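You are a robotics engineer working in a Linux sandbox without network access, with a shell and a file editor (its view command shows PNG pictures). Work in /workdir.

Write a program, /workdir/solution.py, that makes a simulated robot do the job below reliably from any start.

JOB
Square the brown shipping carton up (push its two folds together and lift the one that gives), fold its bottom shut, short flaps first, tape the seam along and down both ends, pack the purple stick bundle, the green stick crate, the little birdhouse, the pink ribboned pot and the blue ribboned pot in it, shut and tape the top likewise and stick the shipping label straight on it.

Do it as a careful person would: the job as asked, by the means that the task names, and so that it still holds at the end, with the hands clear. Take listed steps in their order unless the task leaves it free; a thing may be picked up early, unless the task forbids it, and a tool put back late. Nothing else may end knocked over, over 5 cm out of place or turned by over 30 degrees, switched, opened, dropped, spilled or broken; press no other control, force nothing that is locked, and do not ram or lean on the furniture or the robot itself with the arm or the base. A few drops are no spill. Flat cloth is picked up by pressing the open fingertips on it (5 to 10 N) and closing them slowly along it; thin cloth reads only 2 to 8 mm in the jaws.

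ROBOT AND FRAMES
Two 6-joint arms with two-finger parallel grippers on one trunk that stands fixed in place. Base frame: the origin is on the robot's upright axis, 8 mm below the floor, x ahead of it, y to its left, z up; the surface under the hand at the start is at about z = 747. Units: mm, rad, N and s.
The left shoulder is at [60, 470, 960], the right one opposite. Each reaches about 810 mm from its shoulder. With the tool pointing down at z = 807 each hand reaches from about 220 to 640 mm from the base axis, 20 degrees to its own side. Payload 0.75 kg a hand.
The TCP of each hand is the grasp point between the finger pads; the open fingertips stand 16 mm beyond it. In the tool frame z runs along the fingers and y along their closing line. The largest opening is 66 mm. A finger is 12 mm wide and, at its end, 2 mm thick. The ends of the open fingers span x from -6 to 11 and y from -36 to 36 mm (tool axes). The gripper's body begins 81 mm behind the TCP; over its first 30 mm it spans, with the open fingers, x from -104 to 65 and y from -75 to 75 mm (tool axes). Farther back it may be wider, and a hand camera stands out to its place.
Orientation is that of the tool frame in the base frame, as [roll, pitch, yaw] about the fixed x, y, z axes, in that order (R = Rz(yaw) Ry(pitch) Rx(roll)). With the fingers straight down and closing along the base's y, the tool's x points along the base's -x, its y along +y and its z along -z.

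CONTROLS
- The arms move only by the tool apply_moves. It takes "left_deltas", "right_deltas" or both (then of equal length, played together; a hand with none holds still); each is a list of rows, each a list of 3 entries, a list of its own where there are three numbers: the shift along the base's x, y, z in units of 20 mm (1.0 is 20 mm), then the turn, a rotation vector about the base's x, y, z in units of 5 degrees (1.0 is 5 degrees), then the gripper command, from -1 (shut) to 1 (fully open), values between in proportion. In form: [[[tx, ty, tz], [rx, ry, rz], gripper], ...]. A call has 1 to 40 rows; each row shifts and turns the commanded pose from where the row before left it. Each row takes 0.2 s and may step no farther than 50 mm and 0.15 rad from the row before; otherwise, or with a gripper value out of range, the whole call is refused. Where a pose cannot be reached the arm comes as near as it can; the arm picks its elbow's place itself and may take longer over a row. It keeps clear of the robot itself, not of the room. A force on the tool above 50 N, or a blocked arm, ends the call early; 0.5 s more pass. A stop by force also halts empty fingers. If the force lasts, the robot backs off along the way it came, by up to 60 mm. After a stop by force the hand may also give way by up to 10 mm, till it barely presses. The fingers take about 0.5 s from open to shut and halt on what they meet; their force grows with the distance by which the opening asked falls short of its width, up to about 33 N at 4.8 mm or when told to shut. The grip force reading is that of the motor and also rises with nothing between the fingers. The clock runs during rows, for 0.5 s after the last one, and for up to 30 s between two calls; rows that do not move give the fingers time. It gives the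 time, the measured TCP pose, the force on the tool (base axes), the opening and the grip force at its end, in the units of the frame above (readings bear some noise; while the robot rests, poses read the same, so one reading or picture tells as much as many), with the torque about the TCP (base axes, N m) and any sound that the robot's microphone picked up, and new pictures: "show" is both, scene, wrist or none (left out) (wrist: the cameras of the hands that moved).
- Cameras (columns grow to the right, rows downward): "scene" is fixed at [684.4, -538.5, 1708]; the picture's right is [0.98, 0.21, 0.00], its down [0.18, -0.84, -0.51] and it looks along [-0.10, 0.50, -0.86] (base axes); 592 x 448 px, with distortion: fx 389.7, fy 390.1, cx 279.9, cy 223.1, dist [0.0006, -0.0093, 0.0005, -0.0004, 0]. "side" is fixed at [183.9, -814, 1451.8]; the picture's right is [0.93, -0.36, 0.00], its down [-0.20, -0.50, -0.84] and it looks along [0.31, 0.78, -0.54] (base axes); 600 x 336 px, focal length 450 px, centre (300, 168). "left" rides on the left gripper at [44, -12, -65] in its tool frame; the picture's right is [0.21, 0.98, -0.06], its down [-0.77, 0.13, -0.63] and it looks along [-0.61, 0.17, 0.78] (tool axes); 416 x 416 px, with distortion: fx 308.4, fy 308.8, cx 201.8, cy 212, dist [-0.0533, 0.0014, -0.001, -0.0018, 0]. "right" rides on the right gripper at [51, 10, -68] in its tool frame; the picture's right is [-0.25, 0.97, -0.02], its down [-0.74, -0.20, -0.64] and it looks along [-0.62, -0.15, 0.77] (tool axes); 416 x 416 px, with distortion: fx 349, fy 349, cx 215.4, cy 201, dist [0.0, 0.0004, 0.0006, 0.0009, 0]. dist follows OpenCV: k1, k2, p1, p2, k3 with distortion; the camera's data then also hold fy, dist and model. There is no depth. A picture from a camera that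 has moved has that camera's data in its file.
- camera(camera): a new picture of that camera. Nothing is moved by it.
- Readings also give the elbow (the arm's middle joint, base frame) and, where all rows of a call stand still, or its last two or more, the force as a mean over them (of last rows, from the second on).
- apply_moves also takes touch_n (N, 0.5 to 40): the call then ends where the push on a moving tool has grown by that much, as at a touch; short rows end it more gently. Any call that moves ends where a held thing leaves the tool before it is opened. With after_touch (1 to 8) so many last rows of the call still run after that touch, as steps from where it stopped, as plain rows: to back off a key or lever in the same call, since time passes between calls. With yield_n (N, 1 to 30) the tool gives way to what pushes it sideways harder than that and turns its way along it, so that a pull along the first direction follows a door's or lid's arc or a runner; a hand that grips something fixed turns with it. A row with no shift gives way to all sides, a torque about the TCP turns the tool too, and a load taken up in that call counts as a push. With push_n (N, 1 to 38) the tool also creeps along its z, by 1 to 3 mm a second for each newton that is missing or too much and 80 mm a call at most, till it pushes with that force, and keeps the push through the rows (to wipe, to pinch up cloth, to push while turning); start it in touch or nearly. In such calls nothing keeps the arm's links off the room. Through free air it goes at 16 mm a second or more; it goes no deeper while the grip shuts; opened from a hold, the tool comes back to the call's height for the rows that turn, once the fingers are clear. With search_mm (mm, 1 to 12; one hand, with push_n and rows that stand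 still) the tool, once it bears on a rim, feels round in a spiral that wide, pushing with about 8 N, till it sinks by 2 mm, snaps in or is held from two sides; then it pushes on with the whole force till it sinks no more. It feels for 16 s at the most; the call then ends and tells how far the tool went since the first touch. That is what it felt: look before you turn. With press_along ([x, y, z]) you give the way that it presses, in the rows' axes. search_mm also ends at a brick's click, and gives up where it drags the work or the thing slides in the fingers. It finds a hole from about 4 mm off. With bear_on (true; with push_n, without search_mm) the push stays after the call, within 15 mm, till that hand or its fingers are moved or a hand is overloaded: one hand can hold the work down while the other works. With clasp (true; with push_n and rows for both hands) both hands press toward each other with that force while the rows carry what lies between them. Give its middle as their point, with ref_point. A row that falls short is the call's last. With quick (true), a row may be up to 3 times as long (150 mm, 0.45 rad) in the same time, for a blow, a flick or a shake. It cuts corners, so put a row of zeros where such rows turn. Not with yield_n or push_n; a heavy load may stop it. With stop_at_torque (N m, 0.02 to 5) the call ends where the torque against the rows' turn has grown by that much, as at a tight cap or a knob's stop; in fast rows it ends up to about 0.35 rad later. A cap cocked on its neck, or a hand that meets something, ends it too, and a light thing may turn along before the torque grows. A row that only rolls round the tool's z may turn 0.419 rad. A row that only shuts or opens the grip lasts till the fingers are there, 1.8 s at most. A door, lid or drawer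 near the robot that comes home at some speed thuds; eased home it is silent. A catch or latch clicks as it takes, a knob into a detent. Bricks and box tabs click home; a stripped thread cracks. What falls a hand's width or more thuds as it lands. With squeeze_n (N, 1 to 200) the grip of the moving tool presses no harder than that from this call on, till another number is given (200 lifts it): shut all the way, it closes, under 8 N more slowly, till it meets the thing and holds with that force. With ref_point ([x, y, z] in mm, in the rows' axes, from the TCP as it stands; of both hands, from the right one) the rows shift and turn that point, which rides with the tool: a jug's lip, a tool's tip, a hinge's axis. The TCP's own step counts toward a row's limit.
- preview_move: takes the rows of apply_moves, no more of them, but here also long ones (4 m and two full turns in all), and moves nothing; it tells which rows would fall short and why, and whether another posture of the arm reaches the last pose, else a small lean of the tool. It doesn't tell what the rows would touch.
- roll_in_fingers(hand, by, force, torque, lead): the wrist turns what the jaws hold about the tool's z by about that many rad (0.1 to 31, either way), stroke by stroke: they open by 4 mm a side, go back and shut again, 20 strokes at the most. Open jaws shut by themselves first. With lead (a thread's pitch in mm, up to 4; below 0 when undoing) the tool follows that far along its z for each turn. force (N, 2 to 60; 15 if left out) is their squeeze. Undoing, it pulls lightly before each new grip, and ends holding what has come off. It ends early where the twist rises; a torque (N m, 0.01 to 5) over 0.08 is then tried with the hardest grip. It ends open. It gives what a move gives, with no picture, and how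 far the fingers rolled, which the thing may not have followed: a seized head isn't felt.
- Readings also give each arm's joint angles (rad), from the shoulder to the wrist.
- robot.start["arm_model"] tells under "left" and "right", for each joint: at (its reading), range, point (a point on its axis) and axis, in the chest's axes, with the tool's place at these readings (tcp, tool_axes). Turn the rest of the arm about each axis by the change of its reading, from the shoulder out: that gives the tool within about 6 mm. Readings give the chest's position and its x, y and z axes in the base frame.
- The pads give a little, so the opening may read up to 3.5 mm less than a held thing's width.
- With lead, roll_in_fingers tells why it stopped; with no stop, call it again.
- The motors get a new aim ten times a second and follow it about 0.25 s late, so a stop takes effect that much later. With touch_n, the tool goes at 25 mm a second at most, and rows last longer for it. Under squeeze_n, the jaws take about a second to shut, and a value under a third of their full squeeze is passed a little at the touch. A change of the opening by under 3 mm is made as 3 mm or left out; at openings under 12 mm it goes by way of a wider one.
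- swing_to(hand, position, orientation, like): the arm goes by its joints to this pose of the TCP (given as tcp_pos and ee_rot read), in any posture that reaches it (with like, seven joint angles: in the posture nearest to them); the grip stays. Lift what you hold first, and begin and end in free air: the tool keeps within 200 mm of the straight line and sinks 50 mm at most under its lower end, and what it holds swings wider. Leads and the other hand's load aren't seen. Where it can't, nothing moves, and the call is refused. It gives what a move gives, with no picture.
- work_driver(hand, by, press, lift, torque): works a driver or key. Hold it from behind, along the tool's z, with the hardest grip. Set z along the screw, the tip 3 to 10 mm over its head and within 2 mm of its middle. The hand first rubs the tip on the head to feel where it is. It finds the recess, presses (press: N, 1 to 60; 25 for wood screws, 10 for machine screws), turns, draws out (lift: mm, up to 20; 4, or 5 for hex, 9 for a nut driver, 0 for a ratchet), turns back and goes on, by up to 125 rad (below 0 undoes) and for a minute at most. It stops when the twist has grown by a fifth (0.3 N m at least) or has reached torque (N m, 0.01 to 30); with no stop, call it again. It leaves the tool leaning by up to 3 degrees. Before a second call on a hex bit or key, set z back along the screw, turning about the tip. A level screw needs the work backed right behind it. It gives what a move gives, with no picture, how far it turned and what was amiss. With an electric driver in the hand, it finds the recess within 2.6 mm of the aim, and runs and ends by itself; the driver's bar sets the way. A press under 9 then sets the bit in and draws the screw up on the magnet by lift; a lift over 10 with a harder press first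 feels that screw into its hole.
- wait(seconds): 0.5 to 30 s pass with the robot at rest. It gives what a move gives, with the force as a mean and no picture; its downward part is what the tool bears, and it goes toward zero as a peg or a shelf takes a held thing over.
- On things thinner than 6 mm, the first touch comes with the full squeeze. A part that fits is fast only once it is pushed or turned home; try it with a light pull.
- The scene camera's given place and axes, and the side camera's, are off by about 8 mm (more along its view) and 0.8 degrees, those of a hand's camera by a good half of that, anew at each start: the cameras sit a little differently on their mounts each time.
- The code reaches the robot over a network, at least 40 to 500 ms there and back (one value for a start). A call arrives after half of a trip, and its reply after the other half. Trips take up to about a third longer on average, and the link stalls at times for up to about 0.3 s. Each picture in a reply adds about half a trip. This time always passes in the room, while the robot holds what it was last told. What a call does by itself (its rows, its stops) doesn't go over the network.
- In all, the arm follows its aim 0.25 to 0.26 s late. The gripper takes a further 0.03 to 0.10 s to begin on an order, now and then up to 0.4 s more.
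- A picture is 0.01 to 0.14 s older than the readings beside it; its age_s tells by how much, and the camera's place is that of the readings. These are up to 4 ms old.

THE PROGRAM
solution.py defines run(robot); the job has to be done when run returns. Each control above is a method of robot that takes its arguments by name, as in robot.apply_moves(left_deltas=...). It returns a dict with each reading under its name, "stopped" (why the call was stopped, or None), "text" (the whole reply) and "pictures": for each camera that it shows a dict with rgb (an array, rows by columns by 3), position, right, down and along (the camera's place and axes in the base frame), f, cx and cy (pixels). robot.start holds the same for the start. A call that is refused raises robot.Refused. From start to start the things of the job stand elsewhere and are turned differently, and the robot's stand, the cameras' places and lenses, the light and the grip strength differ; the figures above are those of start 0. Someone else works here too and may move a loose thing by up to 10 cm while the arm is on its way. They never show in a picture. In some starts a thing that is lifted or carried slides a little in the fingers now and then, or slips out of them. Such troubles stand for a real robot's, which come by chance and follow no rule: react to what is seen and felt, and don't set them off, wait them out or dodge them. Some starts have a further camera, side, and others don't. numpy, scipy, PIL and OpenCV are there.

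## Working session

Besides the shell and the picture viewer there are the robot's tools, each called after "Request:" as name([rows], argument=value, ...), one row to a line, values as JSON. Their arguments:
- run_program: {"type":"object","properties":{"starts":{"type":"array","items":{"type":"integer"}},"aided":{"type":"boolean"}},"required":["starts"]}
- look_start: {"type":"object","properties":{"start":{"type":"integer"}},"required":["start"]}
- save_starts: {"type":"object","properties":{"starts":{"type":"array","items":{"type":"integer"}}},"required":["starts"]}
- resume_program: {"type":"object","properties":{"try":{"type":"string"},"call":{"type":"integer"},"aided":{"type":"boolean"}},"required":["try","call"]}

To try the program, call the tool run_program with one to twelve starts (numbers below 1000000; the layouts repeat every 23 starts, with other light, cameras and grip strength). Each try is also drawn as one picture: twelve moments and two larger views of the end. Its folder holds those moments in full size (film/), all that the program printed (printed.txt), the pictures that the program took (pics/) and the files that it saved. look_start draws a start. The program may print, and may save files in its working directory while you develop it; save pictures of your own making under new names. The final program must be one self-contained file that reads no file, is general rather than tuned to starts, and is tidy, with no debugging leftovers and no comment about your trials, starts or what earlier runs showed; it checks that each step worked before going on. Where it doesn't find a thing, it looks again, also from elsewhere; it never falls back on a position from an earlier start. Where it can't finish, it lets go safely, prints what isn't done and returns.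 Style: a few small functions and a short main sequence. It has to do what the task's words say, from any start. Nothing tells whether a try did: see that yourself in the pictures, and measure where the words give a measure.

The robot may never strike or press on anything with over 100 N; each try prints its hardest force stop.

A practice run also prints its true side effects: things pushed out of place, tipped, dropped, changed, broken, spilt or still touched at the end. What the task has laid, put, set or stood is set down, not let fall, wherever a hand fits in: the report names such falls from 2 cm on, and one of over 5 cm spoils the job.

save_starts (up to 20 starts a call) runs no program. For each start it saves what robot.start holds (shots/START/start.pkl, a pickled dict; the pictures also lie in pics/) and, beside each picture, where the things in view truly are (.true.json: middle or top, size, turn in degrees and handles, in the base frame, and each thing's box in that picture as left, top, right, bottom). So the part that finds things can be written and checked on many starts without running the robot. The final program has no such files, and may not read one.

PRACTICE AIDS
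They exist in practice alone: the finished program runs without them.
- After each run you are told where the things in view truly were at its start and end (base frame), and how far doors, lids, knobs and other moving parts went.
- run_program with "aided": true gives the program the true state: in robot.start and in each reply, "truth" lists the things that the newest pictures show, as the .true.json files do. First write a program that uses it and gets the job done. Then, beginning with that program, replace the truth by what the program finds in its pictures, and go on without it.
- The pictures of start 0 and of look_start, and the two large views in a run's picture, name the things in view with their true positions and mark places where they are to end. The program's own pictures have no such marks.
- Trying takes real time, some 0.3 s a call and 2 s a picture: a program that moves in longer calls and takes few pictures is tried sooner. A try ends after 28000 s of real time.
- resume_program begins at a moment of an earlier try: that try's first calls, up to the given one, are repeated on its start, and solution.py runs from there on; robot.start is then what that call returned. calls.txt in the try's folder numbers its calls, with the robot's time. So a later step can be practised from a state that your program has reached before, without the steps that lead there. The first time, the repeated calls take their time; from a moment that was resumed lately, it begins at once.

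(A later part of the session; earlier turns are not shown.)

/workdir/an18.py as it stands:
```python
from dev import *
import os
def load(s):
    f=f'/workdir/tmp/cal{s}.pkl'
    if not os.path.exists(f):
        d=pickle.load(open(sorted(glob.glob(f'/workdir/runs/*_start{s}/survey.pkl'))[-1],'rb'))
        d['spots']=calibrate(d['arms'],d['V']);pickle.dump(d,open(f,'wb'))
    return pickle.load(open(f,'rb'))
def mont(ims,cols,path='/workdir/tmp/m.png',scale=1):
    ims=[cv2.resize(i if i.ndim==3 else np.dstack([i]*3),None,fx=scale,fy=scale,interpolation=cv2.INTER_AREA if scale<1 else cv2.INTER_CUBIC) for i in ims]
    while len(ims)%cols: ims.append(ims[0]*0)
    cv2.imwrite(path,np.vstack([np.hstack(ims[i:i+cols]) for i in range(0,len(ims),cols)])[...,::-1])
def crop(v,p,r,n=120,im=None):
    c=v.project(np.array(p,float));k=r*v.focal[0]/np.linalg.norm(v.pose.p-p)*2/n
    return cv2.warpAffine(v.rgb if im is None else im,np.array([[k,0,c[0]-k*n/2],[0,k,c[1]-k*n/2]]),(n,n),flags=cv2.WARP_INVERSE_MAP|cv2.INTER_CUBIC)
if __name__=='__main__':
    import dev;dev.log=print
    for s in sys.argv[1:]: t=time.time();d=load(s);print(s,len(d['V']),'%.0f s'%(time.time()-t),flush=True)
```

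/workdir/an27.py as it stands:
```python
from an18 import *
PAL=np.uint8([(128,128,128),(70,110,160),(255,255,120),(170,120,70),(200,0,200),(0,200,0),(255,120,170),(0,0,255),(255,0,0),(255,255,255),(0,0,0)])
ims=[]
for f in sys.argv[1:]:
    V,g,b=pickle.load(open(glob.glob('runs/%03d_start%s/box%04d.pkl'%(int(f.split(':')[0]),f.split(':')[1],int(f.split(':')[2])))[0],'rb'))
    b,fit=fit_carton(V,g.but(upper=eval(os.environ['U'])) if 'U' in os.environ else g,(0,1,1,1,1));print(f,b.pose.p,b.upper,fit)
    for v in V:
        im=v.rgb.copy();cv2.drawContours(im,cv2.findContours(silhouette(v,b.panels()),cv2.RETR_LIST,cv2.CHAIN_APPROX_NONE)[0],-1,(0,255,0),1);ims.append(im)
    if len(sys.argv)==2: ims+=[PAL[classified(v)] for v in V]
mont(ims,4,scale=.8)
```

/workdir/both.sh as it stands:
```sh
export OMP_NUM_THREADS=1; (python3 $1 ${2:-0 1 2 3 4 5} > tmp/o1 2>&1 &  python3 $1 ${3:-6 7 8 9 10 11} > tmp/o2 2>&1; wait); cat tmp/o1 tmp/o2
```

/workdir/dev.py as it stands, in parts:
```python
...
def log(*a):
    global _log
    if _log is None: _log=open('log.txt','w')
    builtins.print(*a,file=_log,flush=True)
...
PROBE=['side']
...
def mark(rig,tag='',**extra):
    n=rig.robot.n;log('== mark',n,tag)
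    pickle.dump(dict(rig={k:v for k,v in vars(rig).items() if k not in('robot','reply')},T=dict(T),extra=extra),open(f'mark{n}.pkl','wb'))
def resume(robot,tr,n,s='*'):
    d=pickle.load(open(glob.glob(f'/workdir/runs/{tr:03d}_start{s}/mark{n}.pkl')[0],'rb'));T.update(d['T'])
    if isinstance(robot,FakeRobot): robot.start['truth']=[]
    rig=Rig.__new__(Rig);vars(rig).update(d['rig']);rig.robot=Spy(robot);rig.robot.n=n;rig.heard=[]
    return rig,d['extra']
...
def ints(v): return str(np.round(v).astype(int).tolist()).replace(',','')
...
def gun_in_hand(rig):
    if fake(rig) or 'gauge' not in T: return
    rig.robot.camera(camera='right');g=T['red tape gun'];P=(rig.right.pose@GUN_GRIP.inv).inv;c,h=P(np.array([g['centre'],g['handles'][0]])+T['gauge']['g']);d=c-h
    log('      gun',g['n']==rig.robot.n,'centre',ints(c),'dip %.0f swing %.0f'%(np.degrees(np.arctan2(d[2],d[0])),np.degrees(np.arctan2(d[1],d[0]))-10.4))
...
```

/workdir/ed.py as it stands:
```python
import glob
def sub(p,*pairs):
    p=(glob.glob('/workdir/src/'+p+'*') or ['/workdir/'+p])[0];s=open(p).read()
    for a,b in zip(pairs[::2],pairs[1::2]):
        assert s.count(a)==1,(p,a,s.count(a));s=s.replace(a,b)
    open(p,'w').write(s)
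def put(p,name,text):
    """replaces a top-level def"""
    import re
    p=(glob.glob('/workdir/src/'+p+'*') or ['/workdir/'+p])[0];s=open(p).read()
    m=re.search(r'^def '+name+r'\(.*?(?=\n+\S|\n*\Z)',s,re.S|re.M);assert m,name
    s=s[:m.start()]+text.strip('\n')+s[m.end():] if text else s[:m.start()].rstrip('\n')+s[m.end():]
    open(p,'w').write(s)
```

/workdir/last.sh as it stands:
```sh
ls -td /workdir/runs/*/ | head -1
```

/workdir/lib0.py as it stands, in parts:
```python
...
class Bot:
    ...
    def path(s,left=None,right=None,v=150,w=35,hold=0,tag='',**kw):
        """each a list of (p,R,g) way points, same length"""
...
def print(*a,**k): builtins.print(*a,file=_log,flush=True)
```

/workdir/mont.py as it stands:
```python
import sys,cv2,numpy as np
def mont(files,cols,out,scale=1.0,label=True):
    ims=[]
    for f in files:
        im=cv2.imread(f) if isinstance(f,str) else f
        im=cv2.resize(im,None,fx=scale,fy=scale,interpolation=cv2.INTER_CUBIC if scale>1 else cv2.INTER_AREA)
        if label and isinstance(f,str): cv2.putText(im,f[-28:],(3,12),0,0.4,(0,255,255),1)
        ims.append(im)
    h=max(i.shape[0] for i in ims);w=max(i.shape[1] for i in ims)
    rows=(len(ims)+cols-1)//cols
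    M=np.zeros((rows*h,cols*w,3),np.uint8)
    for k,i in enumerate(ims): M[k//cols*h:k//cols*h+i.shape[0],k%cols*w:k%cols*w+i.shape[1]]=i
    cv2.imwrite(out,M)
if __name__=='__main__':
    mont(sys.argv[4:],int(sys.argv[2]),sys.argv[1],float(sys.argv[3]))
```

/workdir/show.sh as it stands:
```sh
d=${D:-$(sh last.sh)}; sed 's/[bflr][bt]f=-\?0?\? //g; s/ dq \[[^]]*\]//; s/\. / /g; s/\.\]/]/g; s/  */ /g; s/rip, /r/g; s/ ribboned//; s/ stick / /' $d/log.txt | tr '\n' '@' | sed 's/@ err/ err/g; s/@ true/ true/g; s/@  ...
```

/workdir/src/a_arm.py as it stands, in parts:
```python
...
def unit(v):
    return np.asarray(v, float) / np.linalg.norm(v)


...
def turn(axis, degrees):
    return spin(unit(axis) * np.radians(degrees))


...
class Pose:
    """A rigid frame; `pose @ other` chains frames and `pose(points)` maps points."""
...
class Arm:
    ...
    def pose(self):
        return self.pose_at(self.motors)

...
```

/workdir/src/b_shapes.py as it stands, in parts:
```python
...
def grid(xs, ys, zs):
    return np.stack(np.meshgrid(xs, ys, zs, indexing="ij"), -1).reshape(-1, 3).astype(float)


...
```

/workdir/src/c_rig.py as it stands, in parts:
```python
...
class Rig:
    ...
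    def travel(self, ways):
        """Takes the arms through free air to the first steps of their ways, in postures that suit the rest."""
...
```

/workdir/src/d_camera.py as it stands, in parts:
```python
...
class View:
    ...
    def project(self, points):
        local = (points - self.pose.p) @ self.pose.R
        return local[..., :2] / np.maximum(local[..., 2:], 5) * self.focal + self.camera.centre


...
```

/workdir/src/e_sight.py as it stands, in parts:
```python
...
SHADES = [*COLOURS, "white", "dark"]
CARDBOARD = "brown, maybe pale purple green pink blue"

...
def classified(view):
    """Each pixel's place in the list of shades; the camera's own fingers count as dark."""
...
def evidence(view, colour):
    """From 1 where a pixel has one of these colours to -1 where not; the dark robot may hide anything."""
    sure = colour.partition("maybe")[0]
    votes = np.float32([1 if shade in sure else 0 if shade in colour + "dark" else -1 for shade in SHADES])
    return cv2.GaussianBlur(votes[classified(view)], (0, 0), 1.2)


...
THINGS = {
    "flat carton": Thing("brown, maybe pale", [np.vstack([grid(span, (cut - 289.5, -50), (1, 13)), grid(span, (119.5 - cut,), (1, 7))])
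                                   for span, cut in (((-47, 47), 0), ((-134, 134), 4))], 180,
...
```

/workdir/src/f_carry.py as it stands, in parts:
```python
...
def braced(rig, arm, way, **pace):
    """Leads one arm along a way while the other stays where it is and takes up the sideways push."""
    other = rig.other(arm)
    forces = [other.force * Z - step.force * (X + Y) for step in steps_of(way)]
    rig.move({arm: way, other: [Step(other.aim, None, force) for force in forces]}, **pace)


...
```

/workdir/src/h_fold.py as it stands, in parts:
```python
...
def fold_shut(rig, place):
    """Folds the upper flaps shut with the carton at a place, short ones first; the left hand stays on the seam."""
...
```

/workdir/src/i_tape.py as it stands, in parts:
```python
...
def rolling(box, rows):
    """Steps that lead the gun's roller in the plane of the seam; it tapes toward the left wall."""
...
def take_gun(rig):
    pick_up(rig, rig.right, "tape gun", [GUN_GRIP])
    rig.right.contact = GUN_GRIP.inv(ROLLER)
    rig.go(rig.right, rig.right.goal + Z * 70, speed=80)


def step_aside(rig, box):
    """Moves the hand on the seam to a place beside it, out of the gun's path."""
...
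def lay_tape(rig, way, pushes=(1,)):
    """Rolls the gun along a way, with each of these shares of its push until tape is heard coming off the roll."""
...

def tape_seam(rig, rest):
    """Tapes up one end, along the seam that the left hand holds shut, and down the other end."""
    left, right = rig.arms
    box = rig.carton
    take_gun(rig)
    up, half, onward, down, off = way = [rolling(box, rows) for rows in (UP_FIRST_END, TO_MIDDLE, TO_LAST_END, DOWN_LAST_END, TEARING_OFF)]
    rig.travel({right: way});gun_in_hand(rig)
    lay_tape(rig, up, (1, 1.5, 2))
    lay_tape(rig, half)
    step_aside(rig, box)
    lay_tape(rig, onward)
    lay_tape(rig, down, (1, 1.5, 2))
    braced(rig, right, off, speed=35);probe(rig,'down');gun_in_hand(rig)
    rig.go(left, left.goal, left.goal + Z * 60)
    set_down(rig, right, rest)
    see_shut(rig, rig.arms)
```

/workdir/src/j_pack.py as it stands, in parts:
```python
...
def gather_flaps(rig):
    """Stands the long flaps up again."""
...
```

View /workdir/tmp/m.png

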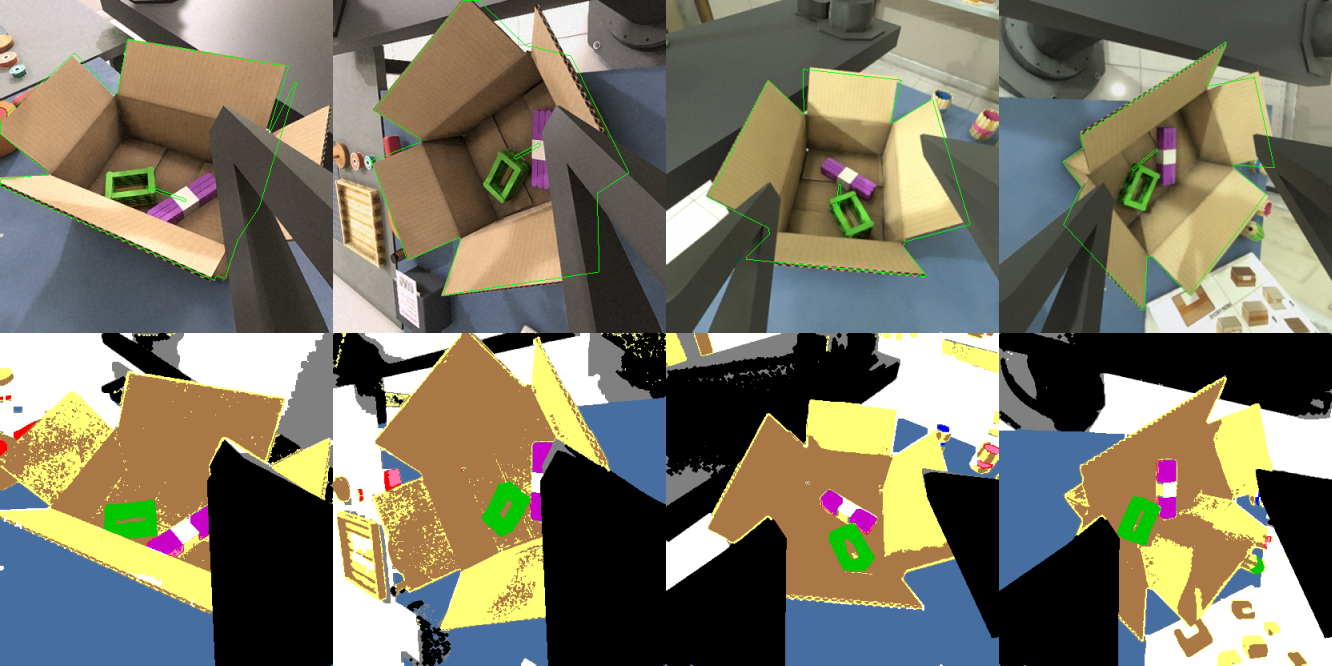

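```bash
cd /workdir && sed -i 's/"brown, maybe pale purple/"brown or pale, maybe purple/; s/Thing("brown, maybe pale"/Thing("brown or pale"/' src/e_sight.py && U="[-25]*4" python3 an27.py 80:7:610 && sh both.sh an21.py | cut -c1-200
```

```text
80:7:610 [367.8 -15.2 780.2] [-41.9 -37.  -43.1 -40.4] 0.9543563
0 [-0.4  1.6  5.4] fl 0.99 [0 0] ta 0.96 [4 1] la 0.84 [3 2] pu 0.90 [-1 4] gr 0.92 [0 4] li 0.89 [-2 5] pi 0.95 [0 4] bl 0.76 [1 5]
1 [-2.5 -2.9  1.5] fl 0.99 [0 0] ta 0.94 [-3 2] la 0.93 [-2 -1] pu 0.86 [4 0] gr 0.94 [3 -1] li 0.91 [3 -1] pi 0.90 [5 -1] bl 0.97 [3 0]
2 [ 1.9 -1.   2.2] fl 0.98 [0 0] ta 0.96 [-3 1] la 0.95 [-3 2] pu 0.89 [-2 1] gr 0.91 [-2 2] li 0.92 [-1 1] pi 0.94 [-1 3] bl 0.85 [-2 2]
3 [-7.5 -0.9  3.7] fl 0.99 [0 0] ta 0.97 [2 1] la 0.88 [0 1] pu 0.87 [1 3] gr 0.90 [3 2] li 0.91 [-3 0] pi 0.90 [1 1] bl 0.85 [1 2]
4 [4.5 0.3 2.9] fl 0.99 [0 0] ta 0.96 [0 1] la 0.94 [-1 0] pu 0.88 [-1 0] gr 0.92 [0 0] li 0.90 [-2 0] pi 0.84 [1 0] bl 0.92 [0 0]
5 [-7.4 -3.8  2.2] fl 0.99 [0 0] ta 0.96 [-4 0] la 0.94 [-6 -2] pu 0.89 [-2 -3] gr 0.89 [3 -1] li 0.90 [0 -5] pi 0.97 [1 -2] bl 0.96 [3 -1]
6 [ 4.2 -1.6  1.8] fl 0.99 [0 0] ta 0.92 [3 1] la 0.95 [-282 -180] pu 0.92 [0 0] gr 0.92 [0 1] li 0.92 [-2 1] pi 0.85 [1 0] bl 0.94 [2 1]
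7 [-0.9 -3.4 -2.7] fl 0.99 [0 0] ta 0.97 [-1 1] la 0.96 [-5 -1] pu 0.87 [2 1] gr 0.90 [2 0] li 0.93 [1 -3] pi 0.94 [3 -1] bl 0.95 [4 1]
8 [-0.2 -2.6  5.2] fl 0.99 [0 0] ta 0.97 [-2 1] la 0.91 [-2 1] pu 0.88 [1 2] gr 0.89 [0 1] li 0.91 [-1 1] pi 0.94 [0 1] bl 0.95 [0 3]
9 [-5.4 -2.9 -1.3] fl 1.00 [0 0] ta 0.96 [0 1] la 0.95 [-2 0] pu 0.87 [-1 0] gr 0.93 [1 1] li 0.93 [1 1] pi 0.94 [0 1] bl 0.95 [1 0]
10 [-2.8 -3.9  1.3] fl 0.99 [0 0] ta 0.97 [2 0] la 0.90 [-1 -1] pu 0.92 [-2 -1] gr 0.92 [-1 -1] li 0.91 [-1 -1] pi 0.79 [1 1] bl 0.95 [0 -1]
11 [-2.5  3.6  4.3] fl 0.99 [0 0] ta 0.98 [5 2] la 0.94 [4 2] pu 0.88 [-2 0] gr 0.93 [-1 -2] li 0.91 [-3 -1] pi 0.94 [-1 0] bl 0.86 [2 2]
```

Request:
resume_program(try="079_start7", call=444, aided=true)

```text
start 7: the program ran to its end; ended at 2245 s after 466 calls; force stops 0; side effects: none; picture: runs/081_start7/film.png
truly, at the start (base frame, mm): brown shipping carton middle [428.0, 75.0, 735.0], turned -85.0 degrees; purple stick bundle middle [338.0, 268.0, 745.0], turned -67.0 degrees; brown shipping carton inside top [383.0, 71.0, 821.0], turned -85.0 degrees; green stick crate middle [441.0, 288.0, 749.0], turned 172.0 degrees; little birdhouse middle [619.0, 356.0, 764.0], turned -35.0 degrees; pink ribboned pot middle [545.0, 378.0, 763.0], turned -1.0 degrees; blue ribboned pot middle [417.0, 375.0, 763.0], turned -140.0 degrees; shipping label middle [727.0, -279.0, 808.0], turned -89.0 degrees; brown shipping carton back bottom flap middle [349.0, -103.0, 744.0], turned to 0.0 degrees (shut 90.0, open 0.0); brown shipping carton front bottom flap middle [334.0, 67.0, 735.0], turned to 0.0 degrees (shut 90.0, open 0.0); brown shipping carton back wall middle [442.0, -95.0, 744.0], turned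 to 178.0 degrees (shut 90.0, open 0.0); brown shipping carton left bottom flap middle [335.0, 102.0, 741.0], turned to 0.0 degrees (shut 90.0, open 0.0); brown shipping carton left wall middle [425.0, 110.0, 741.0], turned to 2.0 degrees (shut 90.0, open 0.0); brown shipping carton back top flap middle [536.0, -87.0, 744.0], turned to 0.0 degrees (shut 90.0, open 0.0); brown shipping carton front top flap middle [521.0, 83.0, 735.0], turned to 0.0 degrees (shut 90.0, open 0.0); brown shipping carton left top flap middle [514.0, 117.0, 741.0], turned to 0.0 degrees (shut 90.0, open 0.0)
truly, at the end (base frame, mm): brown shipping carton middle [469.0, 37.0, 785.0], turned -48.0 degrees; purple stick bundle middle [377.0, 4.0, 752.0], turned 177.0 degrees; green stick crate middle [425.0, -82.0, 756.0], turned 103.0 degrees; little birdhouse middle [381.0, 55.0, 771.0], turned 87.0 degrees; pink ribboned pot middle [360.0, -51.0, 767.0], turned -138.0 degrees; blue ribboned pot middle [479.0, -50.0, 770.0], turned -144.0 degrees; shipping label middle [373.0, -49.0, 838.0], turned 43.0 degrees; brown shipping carton back top flap middle [374.0, -52.0, 836.0], turned to 90.1 degrees (shut 90.0, open 0.0); brown shipping carton right top flap middle [458.0, -80.0, 832.0], turned to 89.9 degrees (shut 90.0, open 0.0); brown shipping carton front top flap middle [437.0, 8.0, 836.0], turned to 90.1 degrees (shut 90.0, open 0.0); brown shipping carton back wall middle [342.0, -81.0, 785.0], turned to 90.6 degrees (shut 90.0, open 0.0); brown shipping carton left top flap middle [353.0, 36.0, 832.0], turned to 89.9 degrees (shut 90.0, open 0.0); brown shipping carton right wall middle [487.0, -112.0, 785.0], turned to 89.4 degrees (shut 90.0, open 0.0); brown shipping carton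 left wall middle [323.0, 68.0, 785.0], turned to 89.4 degrees (shut 90.0, open 0.0); brown shipping carton left bottom flap middle [353.0, 36.0, 738.0], turned to 89.7 degrees (shut 90.0, open 0.0); red tape gun middle [492.0, -295.0, 762.0], turned -6.0 degrees
truly, parts that move: brown shipping carton back bottom flap turns from 90 (shut) to 0 (open) degrees: 0 at the start, 0 to 90.1 on the way, 90 at the end; brown shipping carton front bottom flap turns from 90 (shut) to 0 (open) degrees: 0 at the start, 0 to 90.1 on the way, 90 at the end; brown shipping carton back wall turns from 90 (shut) to 0 (open) degrees: 178 at the start, 90.6 to 178 on the way, 90.6 at the end; brown shipping carton left bottom flap turns from 90 (shut) to 0 (open) degrees: 0 at the start, 0 to 89.8 on the way, 89.7 at the end; brown shipping carton left wall turns from 90 (shut) to 0 (open) degrees: 2 at the start, 2 to 89.4 on the way, 89.4 at the end; brown shipping carton back top flap turns from 90 (shut) to 0 (open) degrees: 0 at the start, -86.4 to 90.3 on the way, 90.1 at the end; brown shipping carton front top flap turns from 90 (shut) to 0 (open) degrees: 0 at the start, -80 to 90.3 on the way, 90.1 at the end; brown shipping carton left top flap turns from 90 (shut) to 0 (open) degrees: 0 at the start, -80.2 to 96.7 on the way, 89.9 at the end
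```

```bash
cd /workdir && sh show.sh | tail -n +8 | sed 's/walls off.*//' 
```

```text
stowage 8.5 l0[0 36 135] l-30[-24 -60 -120] l-30[36 72 45] l-30[-48 12 180] l-30[36 -72 -45]
529 saw purple bundle [337 286 728] -52 0.75 err [3 -1]
532 grip purple bundle left 29.0
 stowed True [0 -1 12] tilt 0
565 box [369 -17 780] moved [0 -1] -0 shear 0 [-43 -38 -42 -41] 0.96 4 true btf=-44 ltf=-40 ftf=-40 rtf=-42 bw=92 
572 saw green crate [444 283 728] -11 0.95 err [3 -1]
577 grip green crate left 47.4
 stowed True [-1 -2 16] tilt 0
608 box [369 -17 780] moved [0 -1] 0 shear 0 [-43 -38 -42 -41] 0.96 4 true btf=-44 ltf=-40 ftf=-40 rtf=-42 bw=92 
616 saw little birdhouse [619 351 728] -36 0.95 err [1 0]
622 grip little birdhouse left 45.0
 stowed True [1 0 31] tilt 0
651 box [369 -17 780] moved [0 0] 0 shear 0 [-42 -37 -42 -41] 0.96 4 true btf=-44 ltf=-40 ftf=-40 rtf=-42 bw=92 
658 saw pink pot [548 372 728] 0 0.96 err [4 -2]
665 grip pink pot left 47.8
 stowed True [-1 -5 27] tilt 0
694 box [370 -17 780] moved [0 0] -0 shear 0 [-42 -37 -43 -41] 0.95 4 true btf=-44 ltf=-40 ftf=-40 rtf=-42 bw=92 
703 saw blue pot [424 375 728] 0 0.94 err [7 0]
709 grip blue pot left 48.2
 stowed True [0 0 30] tilt 0
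738 box [369 -17 780] moved [-1 0] 0 shear 0 [-43 -38 -42 -41] 0.95 4 true btf=-44 ltf=-40 ftf=-40 rtf=-42 bw=92 
== mark 738 6 packing it 388s clock 1786
763 box [373 -16 780] moved [4 1] -0 shear 0 [-5 -38 -14 -41] 0.95 4 true btf=-12 ltf=-40 ftf=-4 rtf=-42 bw=92 
## 768 enter [448, 33, 785] -60.0 90 btf=-12 ftf=-4 ltf=-15 rtf=-16 bw=92? err [0 0 0] [ 2 -3 -1] [45.1, 44.8]
## 770 tucked [454, 23, 785] -57.0 90 btf=-12 ftf=-5 ltf=96 rtf=98 bw=92? err [ 0 1 -0] [-0 -4 -1] [15.8, 15.8]
779 box [382 -32 780] moved [2 -4] -1 shear 0 [-6 55 -14 95] 0.95 2 true btf=-12 ltf=52 ftf=-5 rtf=98 bw=92 
## 786 fork [453, 21, 786] -56.0 90 btf=-12 ftf=32 ltf=90 rtf=98 bw=92 err [0 1 5] [-2 -4 -1] [9.9, 15.8]
## 791 front [466, 35, 785] -48.0 90 btf=90 ftf=32 ltf=90 rtf=90 bw=91 err [2 2 5] [-2 0 3] [11.2, 0.0]
## 794 shut [467, 36, 785] -47.0 90 btf=90 ftf=90 ltf=90 rtf=90? bw=91 err [-2 2 3] [ 2 -4 3] [65.9, 0.0]
803 box [402 -25 780] moved [20 6] 10 shear 0 [90 90 90 90] 0.99 2 true btf=90 ltf=90 ftf=90 rtf=90 bw=91 
808 saw tape gun [518 -335 757] 8 0.95 err [-4 2]
811 grip tape gun right 21.8
 gun True centre [9 2 1] dip -2 swing 1 ~ rsnap, rip
 roller [1 -130 -3] ~ rrip ~ rip
 roller [1 10 16] ~ rrrsnap
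 roller [-4 156 6] ~ rsnap, rip
 roller [-2 130 -59] ~ snap
## 834 down [467, 37, 785] -47.0 90 btf=90 ftf=90 ltf=90 rtf=90 bw=91 err [-3 -1 2] [ 1 -1 -4] [65.9, 23.0]
 gun True centre [18 -8 6] dip -1 swing -6
847 saw tape gun [488 -297 757] -7 0.94 err [-3 3]
865 box [403 -27 780] moved [0 -1] 1 shear 0 [90 90 88 90] 0.97 4 true btf=90 ltf=90 ftf=90 rtf=90 bw=91 
== mark 865 7 shutting and taping its top 301s clock 2136
872 saw label [723 -286 803] 1 0.98 err [-4 -3]
876 grip label right 0.5
## 882 laid [468, 37, 785] -48.0 90 btf=90 ftf=90 ltf=90 rtf=90 bw=91 err [-1 1 0] [2 1 4] [65.9, 0.2]
910 saw label [372 -54 832] 134 0.92 err [0 -1]
== mark 910 8 sticking the label on 99s clock 2244
```

```bash
cd /workdir && cat > an28.py <<'E'
from an18 import *
def unrolled(V,b):
    out=[]
    for fr,n,h in ((Pose((0,-123.5,0),turn(X,90)),-Y,52),(Pose((0,0,LID)),Z,123),(Pose((0,123.5,0),turn(X,-90)),Y,52)):
        P=(b.pose@fr)(grid(np.arange(-90,90),np.arange(-h,h),(0,)).reshape(180,-1,3));c=P.mean((0,1))
        def q(v):
            m=v.project(P).astype(np.float32);return cv2.remap(np.float32(classified(v)!=SHADES.index('dark')),m,None,0)[50:130].mean()**3*(unit(v.pose.p-c)@b.pose.R@n)
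        v=max(V,key=q);out.append(cv2.remap(v.rgb,v.project(P).astype(np.float32),None,1))
    return np.hstack(out)
if __name__=='__main__':
    ims=[]
    for f in sys.argv[1:]:
        a=f.split(':');V,g,b=pickle.load(open(glob.glob('runs/%03d_start%s/box%04d.pkl'%(int(a[0]),a[1],int(a[2])))[0],'rb'));ims.append(unrolled(V,b))
    mont(ims,2,scale=1.6)
E
python3 an28.py 79:7:410 81:7:865
```

```text
(no output)
```

View /workdir/tmp/m.png

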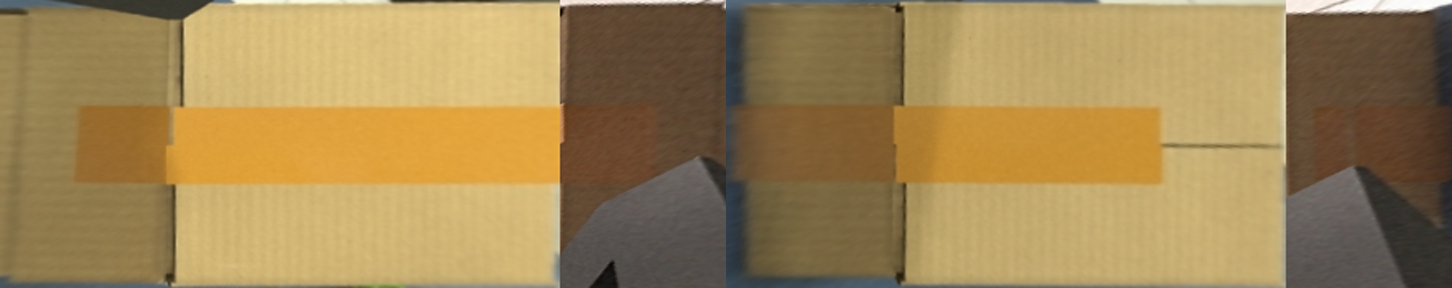

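```bash
cd /workdir && python3 - <<'E'
from ed import *
sub('i_','def tape_seam','''def tape_tints(views, box):
    """At spots along the seam and down both ends: how much more orange the seam looks than the card beside it."""
    spots = [Pose((0, along, LID)) for along in range(-108, 109, 12)]
    spots += [Pose((0, end * (HALF_LENGTH + 2), LID - down), turn(X, -90 * end)) for end in (-1, 1) for down in (18, 30)]
    patches = np.array([grid(x + np.arange(-8, 9, 2), range(-5, 6), (0,)) for x in (-12, 12, -40, 40)])
    tints = np.zeros(len(spots))
    for (k, spot), view in product(enumerate(box.pose @ spot for spot in spots), views):
        pixels = view.project(spot(patches)).astype(np.float32)
        if unit(view.pose.p - spot.p) @ spot.R[:, 2] > 0.25:
            clear = cv2.remap(evidence(view, "brown pale red"), pixels, None, cv2.INTER_LINEAR).min(1) > 0.5
            tint = np.log(cv2.remap(view.rgb, pixels, None, cv2.INTER_LINEAR).mean(1) + 1) @ (1, 0, -1)
            tints[k] = max(tints[k], *(tint[:2] - tint[2:]) * clear[:2] * clear[2:])
    return tints


def tape_seam''')
sub('an28.py','ims.append(unrolled(V,b))','ims.append(unrolled(V,b));print(ints(100*tape_tints(V,b)))')
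E
python3 an28.py 77:7:403 79:7:410 81:7:865
cat > solution.py <<'E'
import sys; sys.path.insert(0,'/workdir')
from dev import *
KEEP.clear();PROBE[:]=[]
@halting
def run(robot):
    rig=resume(robot,81,738)[0];L,R=rig.arms
    gather_flaps(rig);fold_shut(rig, rig.place + Z * LID);box=rig.carton;take_gun(rig)
    up, half, onward, down, off = way = [rolling(box, rows) for rows in (UP_FIRST_END, TO_MIDDLE, TO_LAST_END, DOWN_LAST_END, TEARING_OFF)]
    rig.travel({R: way});gun_in_hand(rig);mark(rig)
    lay_tape(rig,up);lay_tape(rig,half);gun_in_hand(rig);step_aside(rig,box)
    for v in range(25,120,15):
        braced(rig,R,rolling(box,[(v,15,np.interp(v,(15,70,116),(0,15,40)),2,-7)]),speed=35);gun_in_hand(rig);rig.robot.camera(camera='left')
        log(v,ints(box.pose.inv(R.pose(R.contact))-Z*LID),ints(box.pose.inv(L.pose(TIP))-Z*LID),np.degrees(R.motors-R.aim),R.width,rig.robot.last['right_contact_force'])
E
```

```text
[78 79 81 80 79 80 74 76 76 78 81 81 80 80 79 77 79 75 76 62 58 0 0]
[78 79 79 79 79 78 72 72 72 73 76 77 77 77 77 76 78 73 73 62 59 27 23]
[74 76 79 81 81 82 82 81 80 80 82 84 81 15 0 0 0 0 1 37 35 13 18]
```

Request:
resume_program(try="081_start7", call=738, aided=true)

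```text
start 7: the program ran to its end; ended at 2068 s after 112 calls; force stops 0; side effects: pc carton front top is still touched; pc gun is still touched; picture: runs/082_start7/film.png
truly, at the start (base frame, mm): brown shipping carton middle [428.0, 75.0, 735.0], turned -85.0 degrees; purple stick bundle middle [338.0, 268.0, 745.0], turned -67.0 degrees; brown shipping carton inside top [383.0, 71.0, 821.0], turned -85.0 degrees; green stick crate middle [441.0, 288.0, 749.0], turned 172.0 degrees; little birdhouse middle [619.0, 356.0, 764.0], turned -35.0 degrees; pink ribboned pot middle [545.0, 378.0, 763.0], turned -1.0 degrees; blue ribboned pot middle [417.0, 375.0, 763.0], turned -140.0 degrees; shipping label middle [727.0, -279.0, 808.0], turned -89.0 degrees; brown shipping carton back bottom flap middle [349.0, -103.0, 744.0], turned to 0.0 degrees (shut 90.0, open 0.0); brown shipping carton front bottom flap middle [334.0, 67.0, 735.0], turned to 0.0 degrees (shut 90.0, open 0.0); brown shipping carton back wall middle [442.0, -95.0, 744.0], turned to 178.0 degrees (shut 90.0, open 0.0); brown shipping carton left bottom flap middle [335.0, 102.0, 741.0], turned to 0.0 degrees (shut 90.0, open 0.0); brown shipping carton left wall middle [425.0, 110.0, 741.0], turned to 2.0 degrees (shut 90.0, open 0.0); brown shipping carton back top flap middle [536.0, -87.0, 744.0], turned to 0.0 degrees (shut 90.0, open 0.0); brown shipping carton front top flap middle [521.0, 83.0, 735.0], turned to 0.0 degrees (shut 90.0, open 0.0); brown shipping carton left top flap middle [514.0, 117.0, 741.0], turned to 0.0 degrees (shut 90.0, open 0.0)
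truly, at the end (base frame, mm): brown shipping carton middle [465.0, 36.0, 785.0], turned -49.0 degrees; purple stick bundle middle [373.0, 3.0, 752.0], turned 177.0 degrees; green stick crate middle [418.0, -84.0, 756.0], turned 102.0 degrees; little birdhouse middle [377.0, 54.0, 771.0], turned 86.0 degrees; pink ribboned pot middle [353.0, -50.0, 767.0], turned -140.0 degrees; blue ribboned pot middle [474.0, -53.0, 770.0], turned -147.0 degrees; shipping label middle [727.0, -279.0, 808.0], turned -89.0 degrees; brown shipping carton front top flap middle [432.0, 8.0, 836.0], turned to 90.3 degrees (shut 90.0, open 0.0); red tape gun middle [286.0, 100.0, 979.0], turned -46.0 degrees; brown shipping carton left top flap middle [348.0, 37.0, 832.0], turned to 90.0 degrees (shut 90.0, open 0.0); brown shipping carton left wall middle [319.0, 69.0, 785.0], turned to 89.4 degrees (shut 90.0, open 0.0); brown shipping carton back top flap middle [368.0, -51.0, 836.0], turned to 90.3 degrees (shut 90.0, open 0.0); brown shipping carton left bottom flap middle [348.0, 37.0, 738.0], turned to 89.7 degrees (shut 90.0, open 0.0); brown shipping carton right top flap middle [452.0, -81.0, 832.0], turned to 90.0 degrees (shut 90.0, open 0.0); brown shipping carton back wall middle [335.0, -80.0, 785.0], turned to 90.6 degrees (shut 90.0, open 0.0); brown shipping carton right wall middle [481.0, -113.0, 785.0], turned to 89.4 degrees (shut 90.0, open 0.0)
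truly, parts that move: brown shipping carton back bottom flap turns from 90 (shut) to 0 (open) degrees: 0 at the start, 0 to 90.1 on the way, 90 at the end; brown shipping carton front bottom flap turns from 90 (shut) to 0 (open) degrees: 0 at the start, 0 to 90.1 on the way, 90 at the end; brown shipping carton back wall turns from 90 (shut) to 0 (open) degrees: 178 at the start, 90.6 to 178 on the way, 90.6 at the end; brown shipping carton left bottom flap turns from 90 (shut) to 0 (open) degrees: 0 at the start, 0 to 89.8 on the way, 89.7 at the end; brown shipping carton left wall turns from 90 (shut) to 0 (open) degrees: 2 at the start, 2 to 89.4 on the way, 89.4 at the end; brown shipping carton back top flap turns from 90 (shut) to 0 (open) degrees: 0 at the start, -86.4 to 90.3 on the way, 90.3 at the end; brown shipping carton front top flap turns from 90 (shut) to 0 (open) degrees: 0 at the start, -80 to 90.3 on the way, 90.3 at the end; brown shipping carton left top flap turns from 90 (shut) to 0 (open) degrees: 0 at the start, -80.2 to 97.2 on the way, 90 at the end
```

```bash
cd /workdir && sh show.sh | tail -n +4 | sed 's/walls off.*//'; d=$(sh last.sh); python3 mont.py tmp/m.png 4 0.8 $(ls $d/pics/*_left.png | sort | tail -7) $d/film/11*
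```

```text
807 saw tape gun [518 -334 757] 8 0.95 err [-4 2]
810 grip tape gun right 21.8
 gun True centre [3 0 0] dip -2 swing 0
== mark 819  ~ rsnap, rip
 roller [0 -130 -6] ~ rrrip ~ rip
 roller [2 13 19]
 gun True centre [-2 8 2] dip -4 swing 17
 gun True centre [-2 8 2] dip -4 swing 17
25 [0 24 16] [52 42 7] [ 0.1 -0.1 0.2 -1.1 -0.3 -0.4] 25.9 [-4.5, -10.4, 6.8] ~ rip
 gun True centre [-2 10 2] dip -4 swing 17
40 [-3 41 12] [52 42 7] [ 0.5 0.1 0.2 -0.3 -0.1 -0.9] 25.9 [-3.1, -11.1, 6.0] ~ rip
 gun True centre [-2 8 2] dip -4 swing 16
55 [-4 57 10] [52 42 7] [ 0.4 0.3 0.2 0.1 0.3 -0.6] 25.9 [-2.8, -12.3, 5.9] ~ rip
 gun True centre [-1 8 2] dip -4 swing 17
70 [-5 73 7] [52 42 7] [ 0.3 0.4 0.5 -0.3 0.4 0.5] 25.9 [-2.3, -12.5, 3.9]
 gun True centre [-1 8 3] dip -4 swing 16
85 [-8 91 2] [52 42 7] [0.5 0.6 0.7 0.4 0.4 1 ] 25.4 [-3.2, -14.6, 1.8]
 gun True centre [0 6 3] dip -4 swing 13
100 [-8 108 0] [52 42 7] [0.6 0.6 1 0 0.1 2 ] 24.6 [-1.4, -15.1, 1.3]
 gun True centre [2 4 4] dip -3 swing 12
115 [-7 124 -1] [52 42 7] [0.6 0.8 0.6 0.3 0.1 2.5] 24.3 [-0.3, -16.2, 1.3]
```

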